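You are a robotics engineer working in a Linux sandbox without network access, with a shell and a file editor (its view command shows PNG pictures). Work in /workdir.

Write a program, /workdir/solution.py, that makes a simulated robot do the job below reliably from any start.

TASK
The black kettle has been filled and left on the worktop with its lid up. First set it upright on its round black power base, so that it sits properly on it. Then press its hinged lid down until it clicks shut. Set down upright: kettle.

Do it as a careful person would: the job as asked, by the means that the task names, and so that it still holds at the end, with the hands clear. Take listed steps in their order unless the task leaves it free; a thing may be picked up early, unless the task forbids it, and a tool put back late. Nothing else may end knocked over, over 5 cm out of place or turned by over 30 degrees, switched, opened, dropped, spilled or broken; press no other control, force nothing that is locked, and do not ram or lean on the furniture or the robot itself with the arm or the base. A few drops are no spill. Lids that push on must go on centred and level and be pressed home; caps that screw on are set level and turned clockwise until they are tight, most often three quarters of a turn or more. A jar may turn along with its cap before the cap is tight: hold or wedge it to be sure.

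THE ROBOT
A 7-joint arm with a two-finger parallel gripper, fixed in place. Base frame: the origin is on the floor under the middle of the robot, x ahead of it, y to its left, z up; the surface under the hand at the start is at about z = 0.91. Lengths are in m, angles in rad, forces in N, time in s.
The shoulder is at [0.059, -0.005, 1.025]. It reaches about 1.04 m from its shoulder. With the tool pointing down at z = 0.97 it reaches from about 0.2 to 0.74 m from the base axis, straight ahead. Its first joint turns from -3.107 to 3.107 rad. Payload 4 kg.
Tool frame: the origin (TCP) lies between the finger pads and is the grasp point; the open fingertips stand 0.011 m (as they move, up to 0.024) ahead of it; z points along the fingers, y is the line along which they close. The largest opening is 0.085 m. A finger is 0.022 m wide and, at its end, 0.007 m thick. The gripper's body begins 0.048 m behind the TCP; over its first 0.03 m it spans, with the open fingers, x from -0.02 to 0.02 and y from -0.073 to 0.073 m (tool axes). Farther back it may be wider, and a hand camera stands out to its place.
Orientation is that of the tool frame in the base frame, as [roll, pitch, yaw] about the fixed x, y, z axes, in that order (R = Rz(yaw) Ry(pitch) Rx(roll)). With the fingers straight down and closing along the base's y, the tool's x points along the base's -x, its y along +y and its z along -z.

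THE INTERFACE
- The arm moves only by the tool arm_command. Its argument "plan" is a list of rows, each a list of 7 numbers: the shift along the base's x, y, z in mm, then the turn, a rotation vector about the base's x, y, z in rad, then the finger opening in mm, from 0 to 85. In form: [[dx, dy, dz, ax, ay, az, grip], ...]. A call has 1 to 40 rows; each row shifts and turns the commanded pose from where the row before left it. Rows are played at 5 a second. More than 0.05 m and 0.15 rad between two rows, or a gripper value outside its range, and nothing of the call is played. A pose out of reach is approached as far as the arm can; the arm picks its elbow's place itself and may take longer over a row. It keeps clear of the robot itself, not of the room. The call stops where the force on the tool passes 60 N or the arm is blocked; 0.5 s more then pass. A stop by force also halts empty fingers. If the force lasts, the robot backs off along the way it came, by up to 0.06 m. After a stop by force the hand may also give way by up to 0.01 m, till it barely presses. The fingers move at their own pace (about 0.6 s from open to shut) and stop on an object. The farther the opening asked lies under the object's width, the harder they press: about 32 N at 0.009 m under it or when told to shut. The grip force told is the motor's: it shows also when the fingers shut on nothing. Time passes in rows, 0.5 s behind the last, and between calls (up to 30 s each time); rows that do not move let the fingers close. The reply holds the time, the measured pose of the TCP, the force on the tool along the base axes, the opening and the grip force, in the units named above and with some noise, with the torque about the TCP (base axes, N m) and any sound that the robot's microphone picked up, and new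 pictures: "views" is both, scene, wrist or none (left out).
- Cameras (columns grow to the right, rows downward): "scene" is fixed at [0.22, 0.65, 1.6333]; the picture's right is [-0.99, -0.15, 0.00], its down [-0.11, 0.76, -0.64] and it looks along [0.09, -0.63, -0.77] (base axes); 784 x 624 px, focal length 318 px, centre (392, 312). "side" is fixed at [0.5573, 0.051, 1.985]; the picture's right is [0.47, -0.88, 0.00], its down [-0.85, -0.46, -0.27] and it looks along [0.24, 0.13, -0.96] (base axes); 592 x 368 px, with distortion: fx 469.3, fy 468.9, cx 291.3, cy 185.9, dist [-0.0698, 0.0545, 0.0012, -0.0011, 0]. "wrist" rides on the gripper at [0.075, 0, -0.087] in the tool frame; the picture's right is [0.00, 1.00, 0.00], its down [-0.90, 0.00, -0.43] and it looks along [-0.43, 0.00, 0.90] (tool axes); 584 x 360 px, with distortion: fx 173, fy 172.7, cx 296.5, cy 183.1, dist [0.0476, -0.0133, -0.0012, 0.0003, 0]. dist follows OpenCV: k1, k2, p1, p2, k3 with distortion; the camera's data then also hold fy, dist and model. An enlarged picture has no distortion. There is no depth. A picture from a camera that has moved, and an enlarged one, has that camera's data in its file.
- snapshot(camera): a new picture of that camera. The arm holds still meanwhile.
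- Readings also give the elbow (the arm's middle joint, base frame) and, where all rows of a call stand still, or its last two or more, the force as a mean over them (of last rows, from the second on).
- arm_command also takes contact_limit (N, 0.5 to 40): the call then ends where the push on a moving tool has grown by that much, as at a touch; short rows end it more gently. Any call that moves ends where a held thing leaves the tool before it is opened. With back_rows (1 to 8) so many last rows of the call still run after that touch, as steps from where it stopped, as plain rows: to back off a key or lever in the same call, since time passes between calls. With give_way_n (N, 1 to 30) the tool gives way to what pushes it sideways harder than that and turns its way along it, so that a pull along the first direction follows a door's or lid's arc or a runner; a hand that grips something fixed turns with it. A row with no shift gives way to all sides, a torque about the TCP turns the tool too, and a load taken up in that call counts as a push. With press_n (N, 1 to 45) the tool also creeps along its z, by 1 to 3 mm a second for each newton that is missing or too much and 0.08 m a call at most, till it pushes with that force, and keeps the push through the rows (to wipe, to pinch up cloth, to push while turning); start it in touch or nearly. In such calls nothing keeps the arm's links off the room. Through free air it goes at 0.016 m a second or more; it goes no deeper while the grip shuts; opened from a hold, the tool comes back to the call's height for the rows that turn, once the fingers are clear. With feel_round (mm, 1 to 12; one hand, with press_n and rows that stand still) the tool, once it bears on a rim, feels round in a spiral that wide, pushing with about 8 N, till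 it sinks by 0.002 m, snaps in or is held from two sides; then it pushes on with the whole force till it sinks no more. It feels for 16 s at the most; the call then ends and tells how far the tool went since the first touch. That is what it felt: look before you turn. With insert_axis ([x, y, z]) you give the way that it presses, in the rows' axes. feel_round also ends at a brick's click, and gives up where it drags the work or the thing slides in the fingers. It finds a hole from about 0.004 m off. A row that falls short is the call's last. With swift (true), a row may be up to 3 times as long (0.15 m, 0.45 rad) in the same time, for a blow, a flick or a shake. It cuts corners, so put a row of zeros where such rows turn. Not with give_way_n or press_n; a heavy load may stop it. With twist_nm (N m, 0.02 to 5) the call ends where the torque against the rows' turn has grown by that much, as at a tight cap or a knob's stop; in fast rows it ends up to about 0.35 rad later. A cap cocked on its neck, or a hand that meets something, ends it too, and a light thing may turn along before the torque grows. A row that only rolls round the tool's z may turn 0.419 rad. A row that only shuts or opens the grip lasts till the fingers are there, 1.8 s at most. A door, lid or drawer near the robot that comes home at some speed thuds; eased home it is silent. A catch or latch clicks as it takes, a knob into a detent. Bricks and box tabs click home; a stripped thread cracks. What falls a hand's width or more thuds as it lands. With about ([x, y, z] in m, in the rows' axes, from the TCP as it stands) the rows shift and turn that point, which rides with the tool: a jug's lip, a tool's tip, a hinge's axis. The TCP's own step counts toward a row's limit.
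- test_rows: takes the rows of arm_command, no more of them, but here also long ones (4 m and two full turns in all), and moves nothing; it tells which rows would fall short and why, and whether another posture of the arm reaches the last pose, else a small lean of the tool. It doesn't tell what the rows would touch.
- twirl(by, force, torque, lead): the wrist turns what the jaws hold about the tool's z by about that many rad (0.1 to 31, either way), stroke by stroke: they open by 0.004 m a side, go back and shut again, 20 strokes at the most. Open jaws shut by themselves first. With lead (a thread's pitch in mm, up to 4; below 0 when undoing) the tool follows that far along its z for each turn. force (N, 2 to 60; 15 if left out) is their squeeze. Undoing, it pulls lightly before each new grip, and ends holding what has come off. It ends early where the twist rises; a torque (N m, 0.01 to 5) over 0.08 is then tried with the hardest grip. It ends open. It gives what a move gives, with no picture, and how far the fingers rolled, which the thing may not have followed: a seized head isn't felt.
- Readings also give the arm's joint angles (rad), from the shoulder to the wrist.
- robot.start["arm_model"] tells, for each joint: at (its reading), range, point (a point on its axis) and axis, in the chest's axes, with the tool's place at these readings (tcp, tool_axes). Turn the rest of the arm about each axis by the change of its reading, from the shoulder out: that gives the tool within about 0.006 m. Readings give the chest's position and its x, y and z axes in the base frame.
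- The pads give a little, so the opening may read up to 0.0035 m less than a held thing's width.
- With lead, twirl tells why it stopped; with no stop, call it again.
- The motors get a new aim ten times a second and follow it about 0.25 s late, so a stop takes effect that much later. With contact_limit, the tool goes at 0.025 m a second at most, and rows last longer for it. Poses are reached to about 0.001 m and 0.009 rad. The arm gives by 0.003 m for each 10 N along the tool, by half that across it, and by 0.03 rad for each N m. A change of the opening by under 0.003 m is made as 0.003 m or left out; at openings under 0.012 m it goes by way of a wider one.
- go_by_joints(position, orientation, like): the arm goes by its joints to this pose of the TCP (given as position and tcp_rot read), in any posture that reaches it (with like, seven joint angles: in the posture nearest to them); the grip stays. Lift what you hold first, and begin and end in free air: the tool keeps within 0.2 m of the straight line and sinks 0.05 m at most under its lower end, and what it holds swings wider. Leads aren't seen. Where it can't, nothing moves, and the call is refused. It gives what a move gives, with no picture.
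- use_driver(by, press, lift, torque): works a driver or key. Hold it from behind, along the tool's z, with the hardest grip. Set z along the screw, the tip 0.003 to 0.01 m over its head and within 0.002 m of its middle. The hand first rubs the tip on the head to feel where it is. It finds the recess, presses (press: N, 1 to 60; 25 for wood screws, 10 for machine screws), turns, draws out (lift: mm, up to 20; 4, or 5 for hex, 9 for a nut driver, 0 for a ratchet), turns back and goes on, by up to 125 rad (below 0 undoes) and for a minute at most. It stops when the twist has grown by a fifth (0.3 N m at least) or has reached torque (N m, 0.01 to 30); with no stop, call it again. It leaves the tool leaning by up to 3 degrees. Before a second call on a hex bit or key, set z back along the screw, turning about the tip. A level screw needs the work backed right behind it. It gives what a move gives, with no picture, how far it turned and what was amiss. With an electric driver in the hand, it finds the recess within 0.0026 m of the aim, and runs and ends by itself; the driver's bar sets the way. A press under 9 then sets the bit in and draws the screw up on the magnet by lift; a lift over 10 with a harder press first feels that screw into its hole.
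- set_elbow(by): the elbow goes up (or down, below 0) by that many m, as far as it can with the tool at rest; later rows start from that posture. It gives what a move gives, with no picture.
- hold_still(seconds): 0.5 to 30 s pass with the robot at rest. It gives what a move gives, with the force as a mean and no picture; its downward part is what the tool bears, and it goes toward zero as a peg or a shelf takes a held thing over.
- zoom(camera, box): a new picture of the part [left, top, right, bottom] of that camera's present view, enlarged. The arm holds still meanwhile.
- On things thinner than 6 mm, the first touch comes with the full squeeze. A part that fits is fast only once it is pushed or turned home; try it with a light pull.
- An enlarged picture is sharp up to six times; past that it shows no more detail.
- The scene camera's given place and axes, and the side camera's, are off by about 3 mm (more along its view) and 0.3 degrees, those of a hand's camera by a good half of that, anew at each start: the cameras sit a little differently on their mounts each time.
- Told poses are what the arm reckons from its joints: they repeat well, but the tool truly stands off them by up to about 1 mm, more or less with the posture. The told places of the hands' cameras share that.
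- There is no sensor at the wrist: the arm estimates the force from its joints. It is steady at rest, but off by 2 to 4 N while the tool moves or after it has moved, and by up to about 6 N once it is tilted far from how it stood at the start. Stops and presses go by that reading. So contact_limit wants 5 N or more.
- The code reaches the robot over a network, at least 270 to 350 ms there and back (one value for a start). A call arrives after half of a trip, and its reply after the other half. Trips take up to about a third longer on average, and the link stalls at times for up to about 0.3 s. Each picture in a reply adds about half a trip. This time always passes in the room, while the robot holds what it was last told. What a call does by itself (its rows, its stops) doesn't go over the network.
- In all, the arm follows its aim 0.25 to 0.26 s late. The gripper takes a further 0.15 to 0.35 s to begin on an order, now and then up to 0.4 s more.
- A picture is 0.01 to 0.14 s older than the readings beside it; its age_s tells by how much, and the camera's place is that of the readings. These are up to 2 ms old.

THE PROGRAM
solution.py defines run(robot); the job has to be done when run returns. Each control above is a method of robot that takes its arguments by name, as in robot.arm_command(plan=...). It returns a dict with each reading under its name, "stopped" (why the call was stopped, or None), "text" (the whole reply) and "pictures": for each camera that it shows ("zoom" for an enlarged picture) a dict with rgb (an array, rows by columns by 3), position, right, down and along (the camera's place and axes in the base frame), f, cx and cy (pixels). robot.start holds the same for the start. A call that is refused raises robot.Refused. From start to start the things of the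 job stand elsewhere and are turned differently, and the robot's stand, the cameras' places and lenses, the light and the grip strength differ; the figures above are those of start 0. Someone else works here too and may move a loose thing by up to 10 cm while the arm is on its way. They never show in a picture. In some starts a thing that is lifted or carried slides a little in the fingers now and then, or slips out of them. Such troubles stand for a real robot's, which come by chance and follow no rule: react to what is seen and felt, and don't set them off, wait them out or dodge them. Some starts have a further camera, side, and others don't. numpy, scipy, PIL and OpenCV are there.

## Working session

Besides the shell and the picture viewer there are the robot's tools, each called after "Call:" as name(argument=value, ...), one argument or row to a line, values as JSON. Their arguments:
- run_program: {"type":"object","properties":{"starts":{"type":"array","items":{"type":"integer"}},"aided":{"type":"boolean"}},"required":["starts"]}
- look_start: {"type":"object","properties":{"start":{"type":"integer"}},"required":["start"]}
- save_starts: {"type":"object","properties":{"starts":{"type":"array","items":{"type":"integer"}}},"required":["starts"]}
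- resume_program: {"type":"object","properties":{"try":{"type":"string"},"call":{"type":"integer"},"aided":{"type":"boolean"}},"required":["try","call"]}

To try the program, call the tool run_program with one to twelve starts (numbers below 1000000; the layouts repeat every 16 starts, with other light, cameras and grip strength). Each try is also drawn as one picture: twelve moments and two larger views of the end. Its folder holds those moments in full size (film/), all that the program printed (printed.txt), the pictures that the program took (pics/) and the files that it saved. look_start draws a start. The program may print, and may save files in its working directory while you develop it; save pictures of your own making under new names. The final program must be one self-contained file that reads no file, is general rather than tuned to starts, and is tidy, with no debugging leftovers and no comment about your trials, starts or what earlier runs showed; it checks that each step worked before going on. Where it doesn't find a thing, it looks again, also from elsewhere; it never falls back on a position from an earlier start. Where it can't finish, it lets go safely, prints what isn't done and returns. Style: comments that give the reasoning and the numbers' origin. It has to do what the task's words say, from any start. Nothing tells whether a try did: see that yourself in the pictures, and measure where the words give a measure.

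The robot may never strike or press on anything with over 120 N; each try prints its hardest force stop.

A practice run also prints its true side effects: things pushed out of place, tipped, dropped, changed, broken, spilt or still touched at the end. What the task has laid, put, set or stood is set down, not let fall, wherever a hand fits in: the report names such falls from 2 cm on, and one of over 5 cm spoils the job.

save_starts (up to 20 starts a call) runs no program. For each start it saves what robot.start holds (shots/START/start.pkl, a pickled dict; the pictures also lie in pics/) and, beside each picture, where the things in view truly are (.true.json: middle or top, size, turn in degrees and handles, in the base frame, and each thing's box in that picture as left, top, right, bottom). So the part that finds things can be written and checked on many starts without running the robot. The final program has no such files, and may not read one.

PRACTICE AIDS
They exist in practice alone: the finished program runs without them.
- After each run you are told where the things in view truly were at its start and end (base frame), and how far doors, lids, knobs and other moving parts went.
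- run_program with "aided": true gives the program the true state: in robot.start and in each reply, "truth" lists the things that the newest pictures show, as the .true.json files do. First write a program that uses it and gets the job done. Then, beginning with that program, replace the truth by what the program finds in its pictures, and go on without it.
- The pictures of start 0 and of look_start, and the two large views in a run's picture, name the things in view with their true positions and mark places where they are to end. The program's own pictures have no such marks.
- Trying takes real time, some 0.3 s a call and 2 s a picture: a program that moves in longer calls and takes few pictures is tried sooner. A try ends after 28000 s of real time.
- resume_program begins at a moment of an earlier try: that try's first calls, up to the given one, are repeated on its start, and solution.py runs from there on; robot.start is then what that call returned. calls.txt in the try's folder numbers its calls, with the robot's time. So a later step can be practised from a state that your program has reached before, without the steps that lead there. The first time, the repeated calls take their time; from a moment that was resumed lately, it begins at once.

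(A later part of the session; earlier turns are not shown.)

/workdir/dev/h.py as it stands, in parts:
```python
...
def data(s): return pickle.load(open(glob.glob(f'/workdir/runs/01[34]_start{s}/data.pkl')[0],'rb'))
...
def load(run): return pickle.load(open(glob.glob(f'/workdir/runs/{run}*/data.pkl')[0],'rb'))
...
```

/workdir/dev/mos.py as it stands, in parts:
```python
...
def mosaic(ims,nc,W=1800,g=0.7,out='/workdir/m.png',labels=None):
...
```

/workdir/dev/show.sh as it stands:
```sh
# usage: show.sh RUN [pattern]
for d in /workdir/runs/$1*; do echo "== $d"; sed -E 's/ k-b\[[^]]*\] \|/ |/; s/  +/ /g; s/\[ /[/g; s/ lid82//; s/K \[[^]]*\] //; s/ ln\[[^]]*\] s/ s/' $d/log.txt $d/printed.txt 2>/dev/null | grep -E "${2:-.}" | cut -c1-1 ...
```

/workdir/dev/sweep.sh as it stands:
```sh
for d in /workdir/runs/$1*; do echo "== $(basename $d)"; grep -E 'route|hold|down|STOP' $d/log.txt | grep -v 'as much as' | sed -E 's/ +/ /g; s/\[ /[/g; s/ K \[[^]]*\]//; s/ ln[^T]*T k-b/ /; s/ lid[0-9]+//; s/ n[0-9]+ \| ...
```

Call:
run_program(
  starts=[13,45,2,14],
  aided=true,
)

```text
start 13: the program ran to its end; ended at 136 s after 67 calls; force stops 0; side effects: none; picture: runs/044_start13/film.png
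truly, at the start (base frame, m): kettle middle [0.68, 0.1, 1.008], turned 157.0 degrees; kettle base top [0.887, -0.221, 0.927], turned 52.0 degrees; kettle lid middle [0.659, 0.108, 1.166], turned to 81.9 degrees (shut 0.0, open 82.0); hob power key middle [0.367, -0.063, 0.916], slid to -0.0 (shut 0.0, open 0.002); hob minus key middle [0.339, -0.091, 0.916], slid to -0.0 (shut 0.0, open 0.002); hob plus key middle [0.31, -0.12, 0.916], slid to -0.0 (shut 0.0, open 0.002); hob one zone key middle [0.268, -0.162, 0.916], slid to -0.0 (shut 0.0, open 0.002); pan lid middle [0.438, -0.269, 1.021], turned -135.0 degrees; hob two zone key middle [0.24, -0.19, 0.916], slid to -0.0 (shut 0.0, open 0.002); hob three zone key middle [0.211, -0.218, 0.916], slid to -0.0 (shut 0.0, open 0.002); saucepan middle [0.422, -0.322, 0.967], turned -107.0 degrees; dryer dial middle [0.371, -0.043, 0.762], turned to 0.0 degrees (shut 0.0, open 300.0); hob four zone key middle [0.183, -0.247, 0.916], slid to -0.0 (shut 0.0, open 0.002); kettle switch middle [0.695, 0.198, 0.932], turned to -0.0 degrees (shut 0.0, open 14.0); pan lid middle [0.643, -0.325, 1.031], turned -135.0 degrees
truly, at the end (base frame, m): kettle middle [0.885, -0.195, 1.024], turned 103.0 degrees; kettle base top [0.893, -0.23, 0.927], turned 64.0 degrees; kettle lid middle [0.879, -0.174, 1.182], turned to 81.8 degrees (shut 0.0, open 82.0); pan lid middle [0.643, -0.325, 1.031], turned -135.0 degrees; pan lid middle [0.438, -0.269, 1.021], turned -135.0 degrees
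truly, parts that move: kettle lid turns from 0 (shut) to 82 (open) degrees: 81.9 at the start, 81.8 to 81.9 on the way, 81.8 at the end; hob power key slides from 0 (shut) to 2 (open) mm: -0 at the start, -0 to -0 on the way, -0 at the end; hob minus key slides from 0 (shut) to 2 (open) mm: -0 at the start, -0 to -0 on the way, -0 at the end; hob plus key slides from 0 (shut) to 2 (open) mm: -0 at the start, -0 to -0 on the way, -0 at the end; hob one zone key slides from 0 (shut) to 2 (open) mm: -0 at the start, -0 to -0 on the way, -0 at the end; hob two zone key slides from 0 (shut) to 2 (open) mm: -0 at the start, -0 to -0 on the way, -0 at the end; hob three zone key slides from 0 (shut) to 2 (open) mm: -0 at the start, -0 to -0 on the way, -0 at the end; dryer dial turns from 0 (shut) to 300 (open) degrees: 0 at the start, 0 to 0 on the way, 0 at the end
Not done: stop

start 45: the program ran to its end; ended at 123 s after 61 calls; force stops 0; side effects: none; picture: runs/044_start45/film.png
truly, at the start (base frame, m): kettle middle [0.68, 0.1, 1.008], turned 157.0 degrees; kettle base top [0.887, -0.221, 0.927], turned 52.0 degrees; kettle lid middle [0.659, 0.108, 1.166], turned to 81.9 degrees (shut 0.0, open 82.0); hob power key middle [0.367, -0.063, 0.916], slid to -0.0 (shut 0.0, open 0.002); hob minus key middle [0.339, -0.091, 0.916], slid to -0.0 (shut 0.0, open 0.002); hob plus key middle [0.31, -0.12, 0.916], slid to -0.0 (shut 0.0, open 0.002); hob one zone key middle [0.268, -0.162, 0.916], slid to -0.0 (shut 0.0, open 0.002); pan lid middle [0.438, -0.269, 1.021], turned -135.0 degrees; hob two zone key middle [0.24, -0.19, 0.916], slid to -0.0 (shut 0.0, open 0.002); hob three zone key middle [0.211, -0.218, 0.916], slid to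 -0.0 (shut 0.0, open 0.002); saucepan middle [0.422, -0.322, 0.967], turned -107.0 degrees; dryer dial middle [0.371, -0.043, 0.762], turned to 0.0 degrees (shut 0.0, open 300.0); hob four zone key middle [0.183, -0.247, 0.916], slid to -0.0 (shut 0.0, open 0.002); kettle switch middle [0.695, 0.198, 0.932], turned to -0.0 degrees (shut 0.0, open 14.0); pan lid middle [0.643, -0.325, 1.031], turned -135.0 degrees
truly, at the end (base frame, m): kettle middle [0.898, -0.202, 1.024], turned 97.0 degrees; kettle base top [0.897, -0.235, 0.927], turned 65.0 degrees; kettle lid middle [0.895, -0.181, 1.182], turned to 81.9 degrees (shut 0.0, open 82.0); pan lid middle [0.643, -0.325, 1.031], turned -135.0 degrees; pan lid middle [0.438, -0.269, 1.021], turned -135.0 degrees
truly, parts that move: kettle lid turns from 0 (shut) to 82 (open) degrees: 81.9 at the start, 81.8 to 81.9 on the way, 81.9 at the end; hob power key slides from 0 (shut) to 2 (open) mm: -0 at the start, -0 to -0 on the way, -0 at the end; hob minus key slides from 0 (shut) to 2 (open) mm: -0 at the start, -0 to -0 on the way, -0 at the end; hob plus key slides from 0 (shut) to 2 (open) mm: -0 at the start, -0 to -0 on the way, -0 at the end; hob one zone key slides from 0 (shut) to 2 (open) mm: -0 at the start, -0 to -0 on the way, -0 at the end; hob two zone key slides from 0 (shut) to 2 (open) mm: -0 at the start, -0 to -0 on the way, -0 at the end; hob three zone key slides from 0 (shut) to 2 (open) mm: -0 at the start, -0 to -0 on the way, -0 at the end; dryer dial turns from 0 (shut) to 300 (open) degrees: 0 at the start, 0 to 0 on the way, 0 at the end
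Not done: stop

start 2: the program ran to its end; ended at 133 s after 64 calls; force stops 0; side effects: none; picture: runs/044_start2/film.png
truly, at the start (base frame, m): kettle middle [0.625, 0.229, 1.008], turned 119.0 degrees; kettle base top [0.805, -0.117, 0.927], turned 55.0 degrees; kettle lid middle [0.614, 0.248, 1.166], turned to 81.9 degrees (shut 0.0, open 82.0); hob power key middle [0.332, -0.028, 0.916], slid to -0.0 (shut 0.0, open 0.002); hob minus key middle [0.303, -0.056, 0.916], slid to -0.0 (shut 0.0, open 0.002); hob plus key middle [0.275, -0.084, 0.916], slid to -0.0 (shut 0.0, open 0.002); kettle switch middle [0.697, 0.297, 0.932], turned to -0.0 degrees (shut 0.0, open 14.0); pan lid middle [0.403, -0.233, 1.021], turned -135.0 degrees; dryer water tank middle [0.636, 0.131, 0.762], slid to 0.0 (shut 0.0, open 0.26); hob one zone key middle [0.233, -0.127, 0.916], slid to -0.0 (shut 0.0, open 0.002); saucepan middle [0.387, -0.287, 0.967], turned -107.0 degrees; dryer dial middle [0.336, -0.008, 0.762], turned to 0.0 degrees (shut 0.0, open 300.0); kettle cord middle [0.819, -0.138, 1.03]; pan lid middle [0.608, -0.29, 1.031], turned -135.0 degrees; hob two zone key middle [0.204, -0.155, 0.916], slid to -0.0 (shut 0.0, open 0.002); kettle base middle [0.805, -0.117, 0.921], turned 55.0 degrees
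truly, at the end (base frame, m): kettle middle [0.792, -0.105, 1.024], turned 112.0 degrees; kettle base top [0.804, -0.139, 0.927], turned 71.0 degrees; kettle lid middle [0.783, -0.085, 1.182], turned to 81.9 degrees (shut 0.0, open 82.0); hob power key middle [0.332, -0.028, 0.916], slid to -0.0 (shut 0.0, open 0.002); pan lid middle [0.403, -0.233, 1.021], turned -135.0 degrees; hob minus key middle [0.303, -0.056, 0.916], slid to -0.0 (shut 0.0, open 0.002)
truly, parts that move: kettle lid turns from 0 (shut) to 82 (open) degrees: 81.9 at the start, 81.8 to 82 on the way, 81.9 at the end; hob power key slides from 0 (shut) to 2 (open) mm: -0 at the start, -0 to -0 on the way, -0 at the end; hob minus key slides from 0 (shut) to 2 (open) mm: -0 at the start, -0 to -0 on the way, -0 at the end; hob plus key slides from 0 (shut) to 2 (open) mm: -0 at the start, -0 to -0 on the way, -0 at the end; kettle switch turns from 0 (shut) to 14 (open) degrees: -0 at the start, -0 to -0 on the way, 0 at the end; dryer water tank slides from 0 (shut) to 260 (open) mm: 0 at the start, 0 to 0 on the way, 0 at the end; hob one zone key slides from 0 (shut) to 2 (open) mm: -0 at the start, -0 to -0 on the way, -0 at the end; dryer dial turns from 0 (shut) to 300 (open) degrees: 0 at the start, 0 to 0 on the way, 0 at the end
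Not done: stop

start 14: the program ran to its end; ended at 424 s after 171 calls; force stops 0; side effects: kettle base cord was pushed out of place; picture: runs/044_start14/film.png
truly, at the start (base frame, m): kettle middle [0.71, 0.178, 1.008], turned 108.0 degrees; kettle base top [0.823, -0.149, 0.927], turned 58.0 degrees; kettle lid middle [0.703, 0.199, 1.166], turned to 81.9 degrees (shut 0.0, open 82.0); hob power key middle [0.332, -0.098, 0.916], slid to -0.0 (shut 0.0, open 0.002); hob minus key middle [0.303, -0.127, 0.916], slid to -0.0 (shut 0.0, open 0.002); hob plus key middle [0.275, -0.155, 0.916], slid to -0.0 (shut 0.0, open 0.002); dryer water tank middle [0.636, 0.06, 0.762], slid to 0.0 (shut 0.0, open 0.26); pan lid middle [0.403, -0.304, 1.021], turned -135.0 degrees; kettle switch middle [0.794, 0.231, 0.932], turned to -0.0 degrees (shut 0.0, open 14.0); dryer dial middle [0.336, -0.079, 0.762], turned to 0.0 degrees (shut 0.0, open 300.0); hob one zone key middle [0.233, -0.197, 0.916], slid to -0.0 (shut 0.0, open 0.002); kettle cord middle [0.827, -0.192, 1.03]; saucepan middle [0.387, -0.357, 0.967], turned -107.0 degrees; toaster browning dial middle [0.892, 0.048, 0.948], turned to 100.0 degrees (shut 0.0, open 250.0); kettle base middle [0.823, -0.149, 0.921], turned 58.0 degrees; pan lid middle [0.608, -0.361, 1.031], turned -135.0 degrees
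truly, at the end (base frame, m): kettle middle [0.882, -0.173, 1.029], turned 110.0 degrees; kettle base top [0.908, -0.201, 0.927], turned 97.0 degrees; kettle lid middle [0.882, -0.137, 1.185], turned to 82.0 degrees (shut 0.0, open 82.0)
truly, parts that move: kettle lid turns from 0 (shut) to 82 (open) degrees: 81.9 at the start, 81.8 to 82 on the way, 82 at the end; hob power key slides from 0 (shut) to 2 (open) mm: -0 at the start, -0 to -0 on the way, -0 at the end; hob minus key slides from 0 (shut) to 2 (open) mm: -0 at the start, -0 to -0 on the way, -0 at the end; hob plus key slides from 0 (shut) to 2 (open) mm: -0 at the start, -0 to -0 on the way, -0 at the end; dryer water tank slides from 0 (shut) to 260 (open) mm: 0 at the start, 0 to 0 on the way, 0 at the end; kettle switch turns from 0 (shut) to 14 (open) degrees: -0 at the start, -0 to -0 on the way, 0 at the end; dryer dial turns from 0 (shut) to 300 (open) degrees: 0 at the start, 0 to 0 on the way, 0 at the end; hob one zone key slides from 0 (shut) to 2 (open) mm: -0 at the start, -0 to -0 on the way, -0 at the end
Not done: the kettle or its base is nowhere in sight
```

```bash
cd /workdir; sh dev/sweep.sh 044
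```

```text
== 044_start13
 22.6 route [-129.0, 160.0, 116.0] [-21.0, 55.0, 116.0] [5.0, 23.0, 116.0] 1.0
 81.1 y116 [-5 39 30] ln[0.1 0.2] by52 F[-1 3 -16] g45.1/20
 83.7 y116 [2 28 29] ln[-0.4 -0.5] by52 F[-2 4 -15] g45.1/20
 87.7 y106 [9 16 29] ln[0.5 1.3] by52 F[-1 4 -15] g45.1/20
 91.7 y97 [18 4 22] ln[1.3 2.3] by53 F[0 5 -12] g44.9/19
 94.1 y97 [15 4 22] ln[1.9 1.2] by54 F[-1 4 -13] g44.9/19
 STOP stopped in row 7: the arm was blocked; the commanded pose is now the measured one
 97.5 y100 [7 3 20] ln[2.8 0. ] by57 F[-3 4 -9] g44.4/17
100.0 y101 [4 7 19] ln[0.7 -0.6] by60 F[0 4 -13] g43.7/18
102.6 y103 [0 6 17] ln[0.5 -0.6] by63 F[0 2 -12] g43.2/18
108.0 down y103 [1 5 18] ln[2. 0.4] by63 | F[-2 3 -8] g43.2/17
== 044_start14
 23.5 route [-173.0, 86.0, 104.0] [-59.0, -10.0, 104.0] [9.0, -22.0, 104.0] 1.0
 99.2 down y108 [-148 314 2] ln[1.6 0.8] by66 | F[1 0 -12] g44.4/22
124.8 route [-148.0, 142.0, 139.0] [-53.0, 26.0, 139.0] [4.0, 23.0, 139.0] 1.0
188.8 y138 [-22 33 23] ln[-0.6 0.3] by96 F[-1 1 -15] g44.4/22
210.4 down y109 [-169 357 0] ln[0.4 -0. ] by96 | F[0 1 -11] g44.7/21
235.8 route [-186.0, 88.0, 87.0] [-59.0, 7.0, 87.0] [-5.0, -23.0, 87.0] 1.0
305.2 y87 [-39 -4 34] ln[0.3 -0.1] by96 F[0 0 -13] g44.7/24
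309.4 y87 [-11 -21 34] ln[0.1 0.2] by96 F[0 1 -13] g44.4/24
314.4 y98 [-15 -13 32] ln[0.8 -1.2] by96 F[1 -1 -12] g44.4/23
318.6 y113 [-18 -12 36] ln[2.5 -4.1] by97 F[-1 -1 -13] g42.9/13
322.6 down y113 [-19 -15 27] ln[5. -4.6] by97 | F[0 2 -11] g42.3/12
== 044_start2
 23.5 route [-52.0, 199.0, 131.0] [3.0, 59.0, 131.0] [15.0, 18.0, 131.0] 1.0
 79.8 y133 [12 38 29] ln[-0.1 1.2] by55 F[-1 0 -12] g45.6/20
 82.7 y134 [18 24 28] ln[-0.1 1.1] by55 F[2 2 -14] g45.6/19
 86.5 y125 [21 19 30] ln[0.7 2.4] by55 F[0 2 -12] g45.6/20
 92.0 y110 [7 15 30] ln[0.1 1.1] by64 F[1 1 -14] g46.1/20
 94.9 y111 [1 9 29] ln[0.1 0.6] by68 F[1 3 -14] g46.1/21
 97.6 y112 [-2 5 30] ln[0.5 -0.1] by71 F[0 2 -13] g46.1/20
101.6 down y112 [0 5 18] ln[1.4 0.2] by71 | F[1 2 -7] g45.6/20
== 044_start45
 22.2 route [-123.0, 169.0, 120.0] [-35.0, 48.0, 120.0] [5.0, 23.0, 120.0] 1.0
 80.2 y117 [-26 39 25] ln[-1. -0.9] by64 F[3 2 -15] g46.4/19
 83.0 y124 [7 39 27] ln[0.6 1.8] by64 F[2 0 -15] g46.4/20
 86.7 y114 [15 24 27] ln[0. 2.4] by64 F[1 0 -13] g46.7/20
 90.9 y98 [19 0 20] ln[1.4 3.1] by65 F[1 2 -11] g46.0/19
 95.2 down y98 [13 -4 21] ln[3.5 2.2] by65 | F[2 2 -7] g44.8/16
```

```bash
cd /workdir; sh dev/show.sh 044_start14 'route|hold|down|lost|moved|STOP|ready|base|survey' | grep -v 'as much' | sed -E 's/eK[^T]*eB/eB/; s/ q\[.*//; s/stopped in row//; s/ +/ /g' | cut -c1-120 | head -42; cd dev; python3 - <<'E'
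from h import *
D=pickle.load(open('/workdir/runs/044_start14/data.pkl','rb'))
last=None
for d in D:
    b=d['truth'].get('kettle base'); 
    if b and b.get('top')!=last: last=b.get('top'); print(d['time'],last,b['yaw'])
S=[d for d in D if d.get('tag') in('hold','base') and d['time']<215]
S=S[5:11:2]+S[11:13]+S[-7:-2:2]
mosaic([cv2.resize(d['pic']['rgb'][:,:,::-1],None,fx=.6,fy=.6) for d in S],4,labels=['%.0f'%d['time'] for d in S])
E
```

```text
== /workdir/runs/044_start14
 13.2 survey y108 s0.35 B s0.40 | eB[5 1] T k-b[-103 297 0] ln[0.1 -0.1] by58 | F[-1 -1 0] g85.3/0
 23.5 base y108 s0.44 B s0.70 | eB[1 0] T k-b[-103 297 0] ln[0.1 -0.1] by58 | F[1 0 0] g85.3/0
 23.5 route [-173.0, 86.0, 104.0] [-59.0, -10.0, 104.0] [9.0, -22.0, 104.0] 1.0
 33.5 ready y108 s0.57 B s0.70 | eB[1 0] T k-b[-103 297 0] ln[0.1 -0.1] by58 | F[0 -1 -1] g47.3/0
 49.2 hold y111 s0.49 B s0.62 | eB[4 2] T k-b[-95 300 40] ln[1.8 0.8] by58 n109 | F[1 0 -14] g44.1/20
 53.2 hold y109 s0.53 B s0.65 | eB[3 2] T k-b[-115 247 42] ln[0.4 1.1] by58 n79 | F[0 1 -14] g44.1/20
 57.3 hold y108 s0.60 B s0.70 | eB[3 3] T k-b[-135 194 42] ln[0.2 0.6] by58 n58 | F[1 -1 -15] g44.4/20
 62.3 hold y107 s0.62 B s0.52 | eB[3 2] T k-b[-155 139 40] ln[0.1 0.4] by58 n23 | F[1 0 -15] g44.4/20
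 66.7 hold y105 s0.58 B s0.66 | eB[2 1] T k-b[-176 87 41] ln[-0.2 0.8] by58 n52 | F[2 -1 -15] g44.4/20
 70.3 hold y102 s0.50 B s0.66 | eB[2 1] T k-b[-163 62 23] ln[-0.4 -2.8] by58 n50 | F[-1 3 -13] g44.1/20
 74.3 hold y93 s0.59 B s0.40 | eB[-14 12] T k-b[-168 49 29] ln[-0.6 -1. ] by69 n58 | F[0 1 -15] g46.4/25
 78.7 hold y107 s0.55 B s0.06 | eB[-39 15] T k-b[-125 33 33] ln[1.7 2.4] by66 n47 | F[1 1 -12] g44.7/23
 99.2 down y108 s0.55 B s0.06 | eB[-39 15] T k-b[-148 314 2] ln[1.6 0.8] by66 | F[1 0 -12] g44.4/22
124.8 base y110 s0.42 B s0.72 | eB[2 1] T k-b[-147 317 0] ln[0.2 -0. ] by66 | F[0 -1 0] g46.1/0
124.8 route [-148.0, 142.0, 139.0] [-53.0, 26.0, 139.0] [4.0, 23.0, 139.0] 1.0
137.8 ready y109 s0.57 B s0.72 | eB[2 1] T k-b[-147 317 0] ln[0.2 -0. ] by66 | F[1 1 -1] g46.1/0
152.8 hold y110 s0.52 B s0.55 | eB[2 2] T k-b[-145 319 39] ln[1.6 0.1] by66 n109 | F[0 0 -15] g44.4/19
157.6 hold y120 s0.53 B s0.65 | eB[2 3] T k-b[-147 259 44] ln[0.8 0.5] by66 n80 | F[1 1 -14] g44.4/19
162.7 hold y130 s0.57 B s0.67 | eB[2 3] T k-b[-149 203 42] ln[-0.1 0.3] by66 n55 | F[2 1 -15] g44.7/19
167.4 hold y138 s0.67 B s0.36 | eB[2 1] T k-b[-157 133 33] ln[0.2 -2.3] by66 n23 | F[1 2 -14] g44.1/17
171.1 hold y137 s0.68 B s0.49 | eB[1 1] T k-b[-134 105 27] ln[-0.1 -0.6] by66 n30 | F[2 2 -16] g44.4/18
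174.5 hold y137 s0.63 B s0.46 | eB[1 3] T k-b[-114 85 28] ln[-0.3 -0.1] by71 n30 | F[0 3 -15] g44.7/19
177.9 hold y133 s0.64 B s0.42 | eB[-14 9] T k-b[-104 65 30] ln[0.6 3.2] by82 n32 | F[1 2 -12] g45.2/23
181.8 hold y137 s0.58 B s0.31 | eB[-17 10] T k-b[-88 49 29] ln[0.4 0.2] by92 n32 | F[-1 3 -13] g45.2/23
185.3 hold y140 s0.64 B s0.27 | eB[-23 14] T k-b[-51 49 25] ln[0.3 1.7] by96 n5 | F[0 3 -15] g44.4/21
188.8 hold y138 s0.66 B s0.07 | eB[-23 14] T k-b[-22 33 23] ln[-0.6 0.3] by96 n35 | F[-1 1 -15] g44.4/22
210.4 down y109 s0.66 B s0.07 | eB[-23 14] T k-b[-169 357 0] ln[0.4 -0. ] by96 | F[0 1 -11] g44.7/21
235.8 base y119 s0.41 B s0.69 | eB[2 2] T k-b[-167 358 0] ln[0.2 0.1] by96 | F[1 0 0] g46.1/0
235.8 route [-186.0, 88.0, 87.0] [-59.0, 7.0, 87.0] [-5.0, -23.0, 87.0] 1.0
250.6 ready y119 s0.58 B s0.69 | eB[2 2] T k-b[-167 358 0] ln[0.2 0.1] by96 | F[1 0 -1] g46.1/0
265.7 hold y120 s0.50 B s0.55 | eB[2 2] T k-b[-164 361 39] ln[1.4 0.4] by96 n108 | F[0 2 -16] g44.4/20
269.8 hold y114 s0.47 B s0.59 | eB[3 2] T k-b[-167 302 44] ln[0.9 0.6] by96 n93 | F[1 2 -14] g44.7/20
273.9 hold y106 s0.52 B s0.58 | eB[2 3] T k-b[-174 245 43] ln[0.4 0.4] by96 n71 | F[1 0 -15] g44.7/19
277.9 hold y101 s0.67 B s0.44 | eB[2 3] T k-b[-180 188 43] ln[0.1 -0. ] by96 n43 | F[0 1 -14] g44.7/21
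282.0 hold y92 s0.63 B s0.52 | eB[1 3] T k-b[-186 129 41] ln[0. 0.4] by96 n31 | F[1 0 -15] g44.7/19
285.8 hold y85 s0.61 B s0.54 | eB[0 2] T k-b[-197 90 40] ln[0.4 -1.2] by96 n42 | F[1 -1 -15] g44.4/18
289.6 hold y85 s0.61 B s0.47 | eB[0 3] T k-b[-170 70 26] ln[0.4 -2.1] by96 n38 | F[1 0 -14] g44.1/17
293.3 hold y86 s0.62 B s0.52 | eB[1 2] T k-b[-136 52 32] ln[0. -0.7] by96 n41 | F[1 -1 -15] g44.4/18
296.9 hold y84 s0.70 B s0.35 | eB[1 3] T k-b[-104 31 33] ln[0.3 1. ] by96 n22 | F[1 0 -14] g44.7/25
301.3 hold y87 s0.68 B s0.46 | eB[1 2] T k-b[-66 10 35] ln[0.3 0.5] by96 n29 | F[1 0 -12] g44.7/24
305.2 hold y87 s0.63 B s0.69 | eB[2 2] T k-b[-39 -4 34] ln[0.3 -0.1] by96 n45 | F[0 0 -13] g44.7/24
13.2 [0.823, -0.149, 0.927] 58.0
74.3 [0.843, -0.166, 0.927] 69.0
78.7 [0.868, -0.169, 0.927] 66.0
174.5 [0.874, -0.176, 0.927] 71.0
177.9 [0.888, -0.189, 0.927] 82.0
181.8 [0.9, -0.197, 0.927] 92.0
185.3 [0.906, -0.201, 0.927] 96.0
318.6 [0.907, -0.201, 0.927] 97.0
341.6 [0.908, -0.201, 0.927] 97.0
```

View /workdir/m.png

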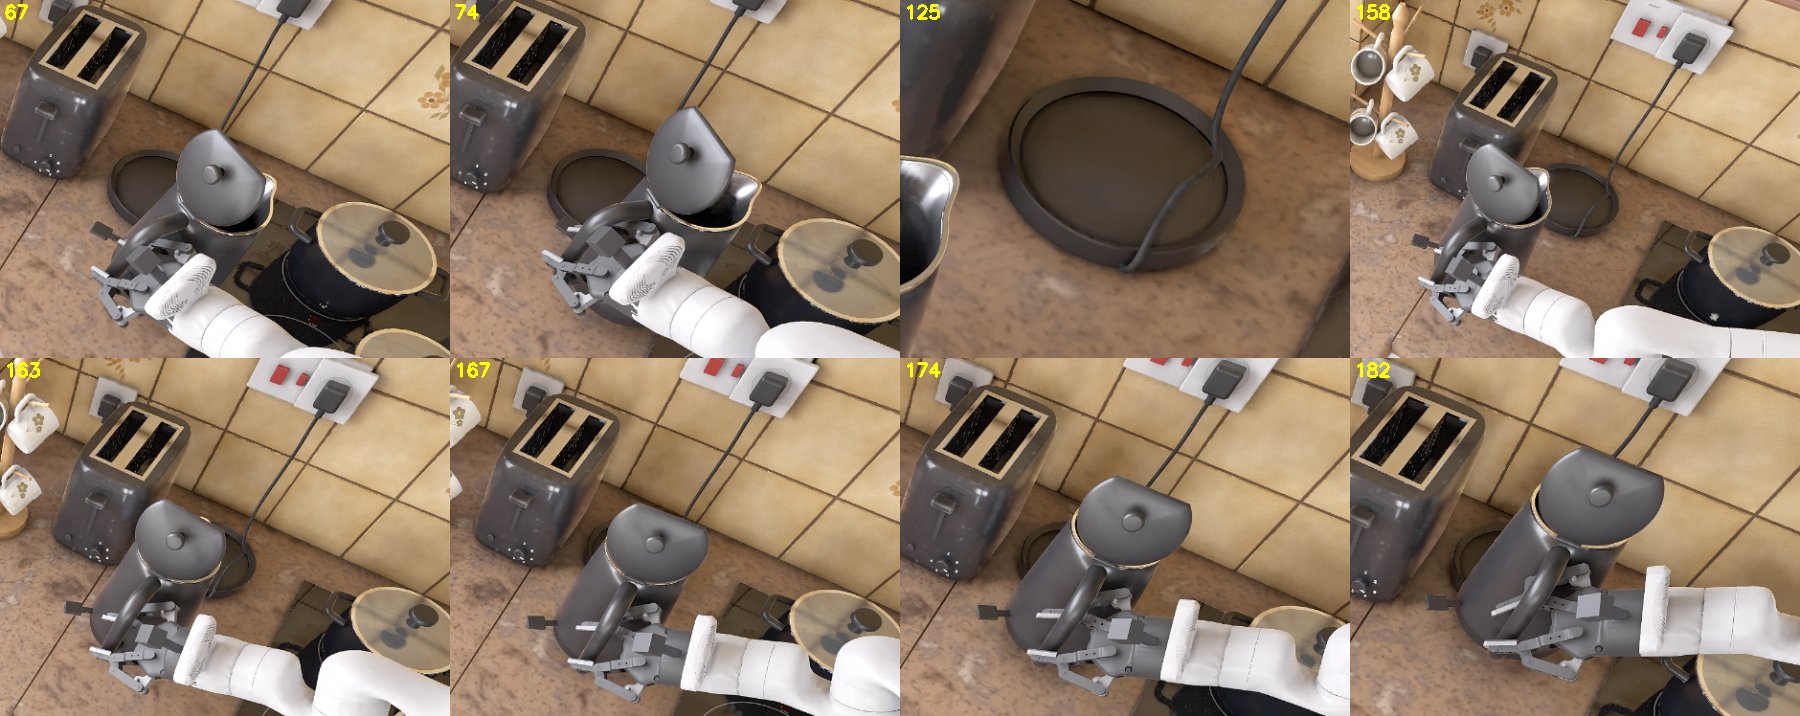

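```bash
cd /workdir && wc -l src/*.py && cat src/f_job.py
```

```text
   48 src/a_geom.py
   26 src/b_shapes.py
  176 src/c_view.py
  120 src/d_find.py
  150 src/e_arm.py
  400 src/f_job.py
  920 total


HIGH = 1.28
FAR = 0.86
OVERLAP = 0.17
CARRY = RIM + 0.015
SWEEP = RIM + 0.004
GRIP_POINT = np.array([0.1255, 0, 0.10])
BAR_LEAN = deg(1.4)
LIFT = (GRIP_POINT + 0.003 * aim(deg(-90), deg(30))[:, 2], aim(deg(-90), deg(30), deg(-35)))
LIFT_ENTRY = (LIFT[0], aim(deg(-90), deg(30), deg(-15)))
PRESS_AXES = aim(deg(-90), deg(25))
PRESS = (np.array([-0.013, -0.006, 0.228]) + PRESS_AXES @ (0.011, 0, -0.024), PRESS_AXES)
HELD = (0.002, 0.002, 0.008, 0.02, 0.02, 0.15)
NUDGED = (0.008, 0.008, *LYING[2:])


class Unfinished(Exception):
    pass


def backed(pose, by=0.09):
    return pose[0] - by * level(bearing(pose[1][:, 2])), pose[1]


def behind_lid(angle, off):
    axes = aim(deg(-90), deg(20))
    return HINGE + turn([0, angle, 0]) @ (-0.08, 0.025, off) - 0.024 * axes[:, 2], axes


def upright(place, yaw, height=0.0):
    return Thing([], np.r_[place[:2], TOP + height], turn(yaw * UP))


def leg(start, end, step=0.02):
    spin = ((end.yaw - bearing(end.foot)) % (2 * np.pi) - (start.yaw - bearing(start.foot)) % (2 * np.pi)
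            + bearing(end.foot) - bearing(start.foot))
    count = int(max(apart(start.foot, end.foot), 0.15 * abs(spin)) / step) + 1
    return [upright(start.foot + s * (end.foot - start.foot), start.yaw + s * spin, end.foot[2] - TOP)
            for s in np.arange(1, count + 1) / count]


class Job:
    def __init__(self, robot):
        self.arm = Arm(robot)
        self.kettle = self.base = self.worktop = self.cord = self.hold = self.kettle_views = None
        self.lid, self.placings, self.presses = LID_UP, 0, 0

    def log(self, *a):
        pass

    def overhead(self, tcp, axes):
        outward = level(bearing(tcp))
        askew = wrap(bearing(axes[:, 2]) - bearing(tcp))
        across = unit(np.cross(axes[:, 2], UP))
        options = [(abs(radius - apart(tcp, 0)) + 0.15 * abs(share * askew) + 0.05 * flatter, radius, share, flatter)
                   for radius in np.arange(0.38, 0.621, 0.02) for share in (0, 0.15, 0.3, 0.5)
                   for flatter in deg([0, 10, 20, 30, 40])]
        for _, radius, share, flatter in sorted(options):
            pose = radius * outward + HIGH * UP, turn(-share * askew * UP) @ turn(flatter * across) @ axes
            if not self.arm.intrusion(*pose) and self.arm.reaches([pose]):
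                return pose
        raise Unfinished('the arm cannot get above the kettle')

    def rise(self):
        arm = self.arm
        if arm.tcp[2] < HIGH - 0.02 and not arm.move(self.overhead(arm.tcp, arm.axes)):
            raise Unfinished('the way up is blocked')

    def overlook(self, target, aside=0.0):
        self.rise()
        poses = []
        for farther in (0, 0.06):
            tcp = (np.clip(apart(target, 0) - 0.3, 0.42, 0.62) + farther) * level(bearing(target) + aside) + HIGH * UP
            sight = target - tcp - 0.1 * UP
            pitch = np.clip(np.arctan2(-sight[2], apart(sight, 0) + 0.05) - deg(15), deg(25), deg(50))
            poses.append((tcp, aim(bearing(sight), pitch)))
        if not (any(self.arm.swing(*pose) for pose in poses) or self.arm.move(poses[0])):
            raise Unfinished('the arm cannot get to where it would look from')

    def draw_in(self):
        arm = self.arm
        inward = 0.33 * level(bearing(arm.tcp))
        arm.move((inward + arm.tcp[2] * UP, arm.axes), (inward + HIGH * UP, arm.axes))

    def survey(self):
        grid = plane(np.array([0.3, 0, TOP]), 0.9)
        views = []
        for direction in deg([-10, -55, 35, -100, 80]):
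            self.overlook(0.75 * level(direction) + TOP * UP)
            views = views[:-1] + self.arm.views()
            self.kettle = search_kettle(views, grid, self.lid)
            self.base = search_base(views, grid, [self.kettle])
            self.log('survey')
            if min(self.kettle.support, self.base.support) > 0.25:
                return
        raise Unfinished('the kettle or its base is nowhere in sight')

    def find_kettle(self):
        middle = self.kettle.foot + 0.13 * UP
        for aside in (0, 0.35, -0.35):
            self.overlook(middle, aside)
            views = self.arm.views(middle, 0.3)
            grid = plane(np.r_[middle[:2], TOP], 0.15)
            up, down = (search_kettle(views, grid, lid, self.base, self.kettle) for lid in (LID_UP, 0.0))
            self.log('find', up.support, up.top_support, down.support)
            kettle, lid = (up, LID_UP) if up.top_support + 2 * (up.support - down.support) > 0.12 else (down, 0.0)
            if kettle.support > 0.3:
                self.kettle, self.lid, self.kettle_views = kettle, lid, views
                self.arm.clicked &= not lid
                self.log('kettle')
                return True
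        return False

    def find_base(self):
        arm, kettle = self.arm, self.kettle
        for aside in (0.3, 0, -0.3) if apart(kettle.foot, self.base.foot) < OVERLAP else (0, -0.3, 0.3):
            self.overlook(self.base.foot, aside)
            wide = arm.views()
            base = search_base(wide, plane(self.base.foot, 0.15), [kettle])
            covered = apart(kettle.foot, base.foot) < OVERLAP
            views = arm.views((kettle.foot + base.foot) / 2 + 0.12 * UP, 0.24) if covered else arm.views(base.foot, 0.14)
            if covered:
                pairs = [(kettle.copy(), guess) for guess in (base, self.base.copy())]
                for pair in pairs:
                    fit(pair, [RAISED, LYING], views + self.kettle_views, reaches=FINE)
                kettle, base = max(pairs, key=lambda pair: pair[0].support + pair[1].support)
            else:
                fit([base], [LYING], views, [kettle])
            if base.support > 0.3:
                self.kettle, self.base, self.worktop = kettle, base, Worktop(wide + wide[:1], base, kettle)
                self.cord = None if covered else cord_on_seat(views[0], base)
                self.log('base')
                return True
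            self.log('no base', base.support)
        return False

    def look(self):
        if not (self.kettle and self.find_kettle() and self.find_base()):
            self.survey()
            if not (self.find_kettle() and self.find_base()):
                raise Unfinished('the kettle or its base cannot be made out')

    def seated(self):
        lean = 6 if self.placings > 1 else 1.5 if self.lid else 2.8
        return apart(self.kettle.foot, self.base.foot) < 0.011 and self.kettle.tilt < deg(lean)

    def still_there(self):
        arm, kettle = self.arm, self.kettle
        seen = kettle.copy()
        skews = refit(seen, arm.views(kettle.foot + 0.13 * UP, 0.2), self.base)
        if seen.support < 0.3 or apart(seen.foot, kettle.foot) > 0.015:
            self.log('moved', seen.support, (seen.foot - kettle.foot) * 1000)
            return False
        kettle.foot, kettle.axes, kettle.support = seen.foot, seen.axes, seen.support
        arm.scene_skew, arm.scene_error = arm.scene_skew + skews[-1], 0.002
        self.log('ready')
        return True

    def liftable(self, kettle):
        grasp = kettle.pose(LIFT)
        return self.arm.reaches([grasp, backed(grasp)])

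    def get_ready(self, pose, opening, elbow_out=0.0):
        arm = self.arm
        ready = backed(self.kettle.pose(pose))
        self.rise()
        above = self.overhead(*ready)
        if not (arm.swing(*above, elbow_out) or arm.swing(*above) or arm.move(above) and arm.at(*above)):
            raise Unfinished('the arm cannot get above the kettle')
        return arm.move(ready, grip=opening) and self.still_there()

    def approach(self, grasp, opening, elbow_out=0.0):
        arm, kettle = self.arm, self.kettle
        if not self.get_ready(grasp, opening, elbow_out):
            return False
        if arm.move(backed(kettle.pose(grasp), 0.05), rest=0) and arm.move(kettle.pose(grasp), contact_limit=8):
            return True
        arm.move(backed(kettle.pose(grasp)))
        return False

    def withdraw(self):
        arm = self.arm
        arm.move(backed((arm.tcp + 0.035 * UP, arm.axes)), speed=0.06)
        self.rise()

    def plan_swivel(self):
        kettle = self.kettle
        pivot = kettle.foot - 0.02 * level(kettle.yaw)
        start = (kettle.yaw - bearing(kettle.foot)) % (2 * np.pi)

        def swung(angle):
            return upright(pivot + 0.02 * level(kettle.yaw + angle), kettle.yaw + angle, kettle.foot[2] - TOP)

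        angles = np.arange(0, 2 * np.pi, deg(5)) - start
        margin = ndimage.distance_transform_edt([self.liftable(swung(a)) for a in angles])
        if not margin.any():
            raise Unfinished('the kettle stands out of reach')
        goal = min(angles[margin >= min(5, margin.max())], key=abs)
        steps = np.linspace(0, goal, int(abs(goal) / deg(8)) + 2)
        best = (np.inf, None, None)
        for side in deg(np.arange(-90, 101, 10)):
            for pitch in deg([25, 40, 50]):
                axes = turn([0, -BAR_LEAN, 0]) @ aim(np.pi + side, pitch)
                grasp, poses, last = (GRIP_POINT - 0.006 * axes[:, 2], axes), [], None
                for angle in steps:
                    pose = swung(angle).pose(grasp)
                    joints = self.arm.posture(*pose)
                    if joints is None or not self.arm.reaches([backed(pose)]) or last is not None and abs(joints - last).max() > 0.6:
                        break
                    poses.append(pose)
                    last = joints
                if len(poses) > 1:
                    askew = max(abs(wrap(bearing(p[1][:, 2]) - bearing(kettle.foot))) for p in poses)
                    cost = 3 * abs(goal - steps[len(poses) - 1]) + askew + 2 * max(0, abs(side) - deg(70)) + abs(pitch - deg(40))
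                    best = min(best, (cost, grasp, [swung(a) for a in steps[1:len(poses)]]), key=lambda plan: plan[0])
        if best[1] is None:
            raise Unfinished('the handle points where the arm cannot reach it')
        return best[1:]

    def swivel(self):
        arm, kettle = self.arm, self.kettle
        grasp, way = self.plan_swivel()
        self.log('swivel', np.degrees(wrap(way[-1].yaw - kettle.yaw)), np.degrees(wrap(bearing(grasp[1][:, 2]) - np.pi)), np.degrees(np.arcsin(-grasp[1][2, 2])))
        planned = kettle.foot
        if not self.approach(grasp, 42):
            return
        arm.set_grip(15)
        if 0.018 < arm.reading['finger_gap'] < 0.028:
            arm.move(*[(tcp + kettle.foot - planned, axes) for tcp, axes in (k.pose(grasp) for k in way)], speed=0.1)
            kettle.foot, kettle.axes = way[-1].foot, way[-1].axes
        self.log('swivelled')
        arm.set_grip(42)
        self.withdraw()

    def plan_route(self):
        base = self.base
        outward = bearing(base.foot)
        extent = np.vstack([ring(0.078, 0, 16), 0.125 * level(deg([-60.0])), [(0.137, 0, 0), (0.16, -0.02, 0), (0.18, 0.06, 0), (0.16, 0.12, 0)]])
        height, twist = (CARRY, 0.0) if self.cord is None else (SWEEP, deg(25))
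        best = (np.inf, None)
        for yaw in outward + deg(np.arange(80, 151, 5)):
            goal = upright(base.foot, yaw, height)
            if not (self.liftable(goal) and self.arm.reaches([goal.pose(behind_lid(LID_UP, 0.045)), goal.pose(PRESS)])):
                continue
            for entry in outward + np.pi + deg(np.arange(-90, 41, 10)):
                for bend in deg([0, -25, 25, -50, 50]):
                    side = np.sign(wrap(entry + bend - outward))
                    via = upright(base.foot + 0.06 * level(entry + bend), yaw + side * twist, height)
                    gate = upright(via.foot + 0.15 * level(entry), via.yaw, CARRY)
                    if not self.arm.reaches([via.pose(LIFT), gate.pose(LIFT)]):
                        continue
                    way = leg(self.kettle, gate, 0.04) + leg(gate, via, 0.04) + leg(via, goal, 0.04)
                    room = self.worktop.clearance(np.array([k.foot + extent @ k.axes.T for k in way]))
                    cost = 0.1 * (np.clip(0.04 - room, 0, 0.08) ** 2).sum() + 1e-3 * (yaw + side * twist / 2 - outward - deg(115)) ** 2 + 1e-4 * bend ** 2
                    if self.cord is not None:
                        aside = np.array([k.foot - self.cord[0] for k in way[-6:-2]]) @ self.cord[1]
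                        cost += 2 * min((np.maximum(0.055 - sign * aside, 0) ** 2).mean() for sign in (-1, 1))
                    hook = level(outward + side * deg(57 if apart(base.foot, 0) < FAR else 90))
                    stops = [gate, via] + [upright(base.foot + 0.024 * hook, via.yaw, height)] * bool(twist) + [goal]
                    best = min(best, (cost, stops), key=lambda plan: plan[0])
        if best[1] is None:
            raise Unfinished('the base stands out of reach')
        return best[1]

    @property
    def holding(self):
        return self.hold is not None and self.arm.reading['grip_force'] > 6 and self.arm.reading['finger_gap'] > 0.039

    def follow(self):
        kettle, arm = self.kettle, self.arm
        kettle.axes = arm.axes @ self.hold[1].T
        kettle.foot = arm.tcp - kettle.axes @ self.hold[0]

    def check_hold(self):
        kettle, base, arm = self.kettle, self.base, self.arm
        self.follow()
        if not self.holding:
            self.log('lost')
            return False
        views = arm.view('scene', (kettle.foot + base.foot) / 2 + 0.12 * UP, 0.2 + apart(kettle.foot, base.foot) / 3)
        pinch = arm.tcp + arm.axes @ LIFT[1].T @ (GRIP_POINT - LIFT[0])
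        pivot = np.array([GRIP_POINT[0], 0, self.hold[0][2]])
        swung = [turn(angle * UP) @ kettle.axes for angle in deg(np.arange(-30, 31, 2))]
        guesses = [Thing(kettle.parts, pinch - axes @ pivot, axes) for axes in (kettle.axes, *swung)]
        guesses = guesses[0], best_match(views, guesses[1:], box([0], [0], np.arange(-0.03, 0.007, 0.003)), 0.003)
        for guess in guesses:
            guess.pivot = pivot
        seen = best_fit(guesses, HELD, views, reaches=FINE[1:])
        if seen.support > 0.3:
            kettle.foot, kettle.axes = seen.foot, seen.axes
            self.hold = (arm.tcp - kettle.foot) @ kettle.axes, kettle.axes.T @ arm.axes
        kettle.support = seen.support
        nudged = best_fit([base.copy()], NUDGED, views, [kettle])
        if nudged.support > 0.3:
            base.foot = nudged.foot
        base.support, base.seen = nudged.support, nudged.seen
        self.base_gone = seen.support > 0.3 and nudged.support < 0.2 and nudged.seen > 25
        self.log('hold')
        slid, swung = self.hold[0][2] - LIFT[0][2], np.linalg.norm(turn_between(LIFT[1], self.hold[1]))
        return seen.support > 0.2 and slid < 0.03 and swung < deg(35) and not self.base_gone

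    def carry(self, goal, hop):
        arm, kettle, height = self.arm, self.kettle, goal.foot[2] - TOP
        way = leg(kettle, goal)
        for part in np.array_split(way, -(-len(way) // hop)):
            if goal.foot[2] - kettle.foot[2] > 0.008 or kettle.tilt > deg(4):
                arm.move(upright(kettle.foot, kettle.yaw, height).pose(self.hold), speed=0.03, rest=3)
                if not self.check_hold():
                    return False
            arm.move(*[k.pose(self.hold) for k in (upright(kettle.foot, kettle.yaw, height), *part)], speed=0.04, rest=3)
            if not self.check_hold():
                return False
        return True

    def place(self):
        arm, kettle, base = self.arm, self.kettle, self.base
        gate, *inward = self.plan_route()
        self.log('route', *[np.r_[(k.foot - base.foot)[:2] * 1000, np.degrees(k.yaw)].astype(int) for k in (gate, *inward[:-1])], self.cord is not None)
        planned, askew = base.foot, apart(kettle.foot, base.foot) < OVERLAP
        if not self.approach(LIFT_ENTRY, 47, deg(55) * (apart(base.foot, 0) > FAR)):
            return
        arm.move(kettle.pose(LIFT), grip=49, rest=3, speed=0.1)
        arm.set_grip(39)
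        self.hold, self.base_gone, picked = LIFT, False, upright(kettle.foot, kettle.yaw, CARRY)
        arm.shift((TOP + CARRY - kettle.foot[2]) * UP, speed=0.02, rest=3)

        def shifted(stop):
            return upright(stop.foot + base.foot - planned, stop.yaw, stop.foot[2] - TOP)

        over = (self.check_hold() and self.carry(gate, 3) and not askew
                and all(self.carry(shifted(stop), 2) for stop in inward))
        near = 0.003 if self.cord is None else 0.006
        for _ in range(2):
            if over and (apart(kettle.foot, base.foot) > near or kettle.tilt > deg(1)):
                over = self.carry(upright(base.foot, kettle.yaw, SWEEP), 2)
        self.placings += over
        if self.holding:
            back = [shifted(gate)] * bool(0.05 * (not self.base_gone) < apart(kettle.foot, base.foot) < OVERLAP)
            for stop in back + [picked] * bool(self.base_gone and not askew):
                arm.move(*[k.pose(self.hold) for k in leg(kettle, stop)], speed=0.04)
                self.follow()
        self.put_down()

    def put_down(self):
        arm = self.arm
        if self.holding:
            arm.shift(-0.06 * UP, speed=0.01, contact_limit=9)
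        self.follow()
        self.log('down')
        self.hold = None
        arm.set_grip(max(49, 1000 * arm.reading['finger_gap'] + 4))
        unrolled = arm.tcp, arm.axes @ LIFT[1].T @ LIFT_ENTRY[1]
        if not arm.move(unrolled, speed=0.1, grip=47):
            arm.move(unrolled, speed=0.1)
        self.withdraw()

    def shut_lid(self):
        arm, kettle = self.arm, self.kettle
        if self.presses == 3:
            raise Unfinished('the lid does not click shut')
        start = behind_lid(LID_UP, 0.045) if self.lid else (PRESS[0] + 0.05 * UP, PRESS[1])
        if not self.get_ready(start, 0):
            return
        self.presses += 1
        knob, axes = kettle.pose(PRESS)
        arm.move(kettle.pose(start), speed=0.1)
        if self.lid:
            arm.move(*[kettle.pose(behind_lid(deg(a), 0.022)) for a in (82, 70, 60, 50, 40, 30)], speed=0.03, contact_limit=10)
        self.log('pushed')
        arm.move((knob + 0.015 * UP, axes), speed=0.05, rest=3)
        rest = arm.force[2]
        arm.shift(-0.03 * UP, speed=0.01, contact_limit=6)
        depth = 0.0
        while not arm.clicked and arm.force[2] - rest < 46 and arm.tcp[2] > knob[2] - 0.03 and depth < 0.07:
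            arm.shift(-0.003 * UP, speed=0.01, rest=2)
            depth += 0.003
        self.log('pressed', arm.clicked, (arm.tcp[2] - knob[2]) * 1000, arm.force[2] - rest, depth * 1000)
        arm.shift((depth + 0.03) * UP, speed=0.05)
        arm.move(backed((arm.tcp, arm.axes), 0.2))


def run(robot):
    job = Job(robot)
    try:
        job.draw_in()
        for _ in range(12):
            job.look()
            if not job.seated():
                job.place() if job.liftable(job.kettle) else job.swivel()
            elif job.lid or not job.arm.clicked:
                job.shut_lid()
            else:
                print('Done; lean %.1f' % np.degrees(job.kettle.tilt))
                return
        raise Unfinished('too many attempts')
    except (Unfinished, robot.Refused) as why:
        if job.hold is not None:
            job.put_down()
        print('Not done:', why)
```

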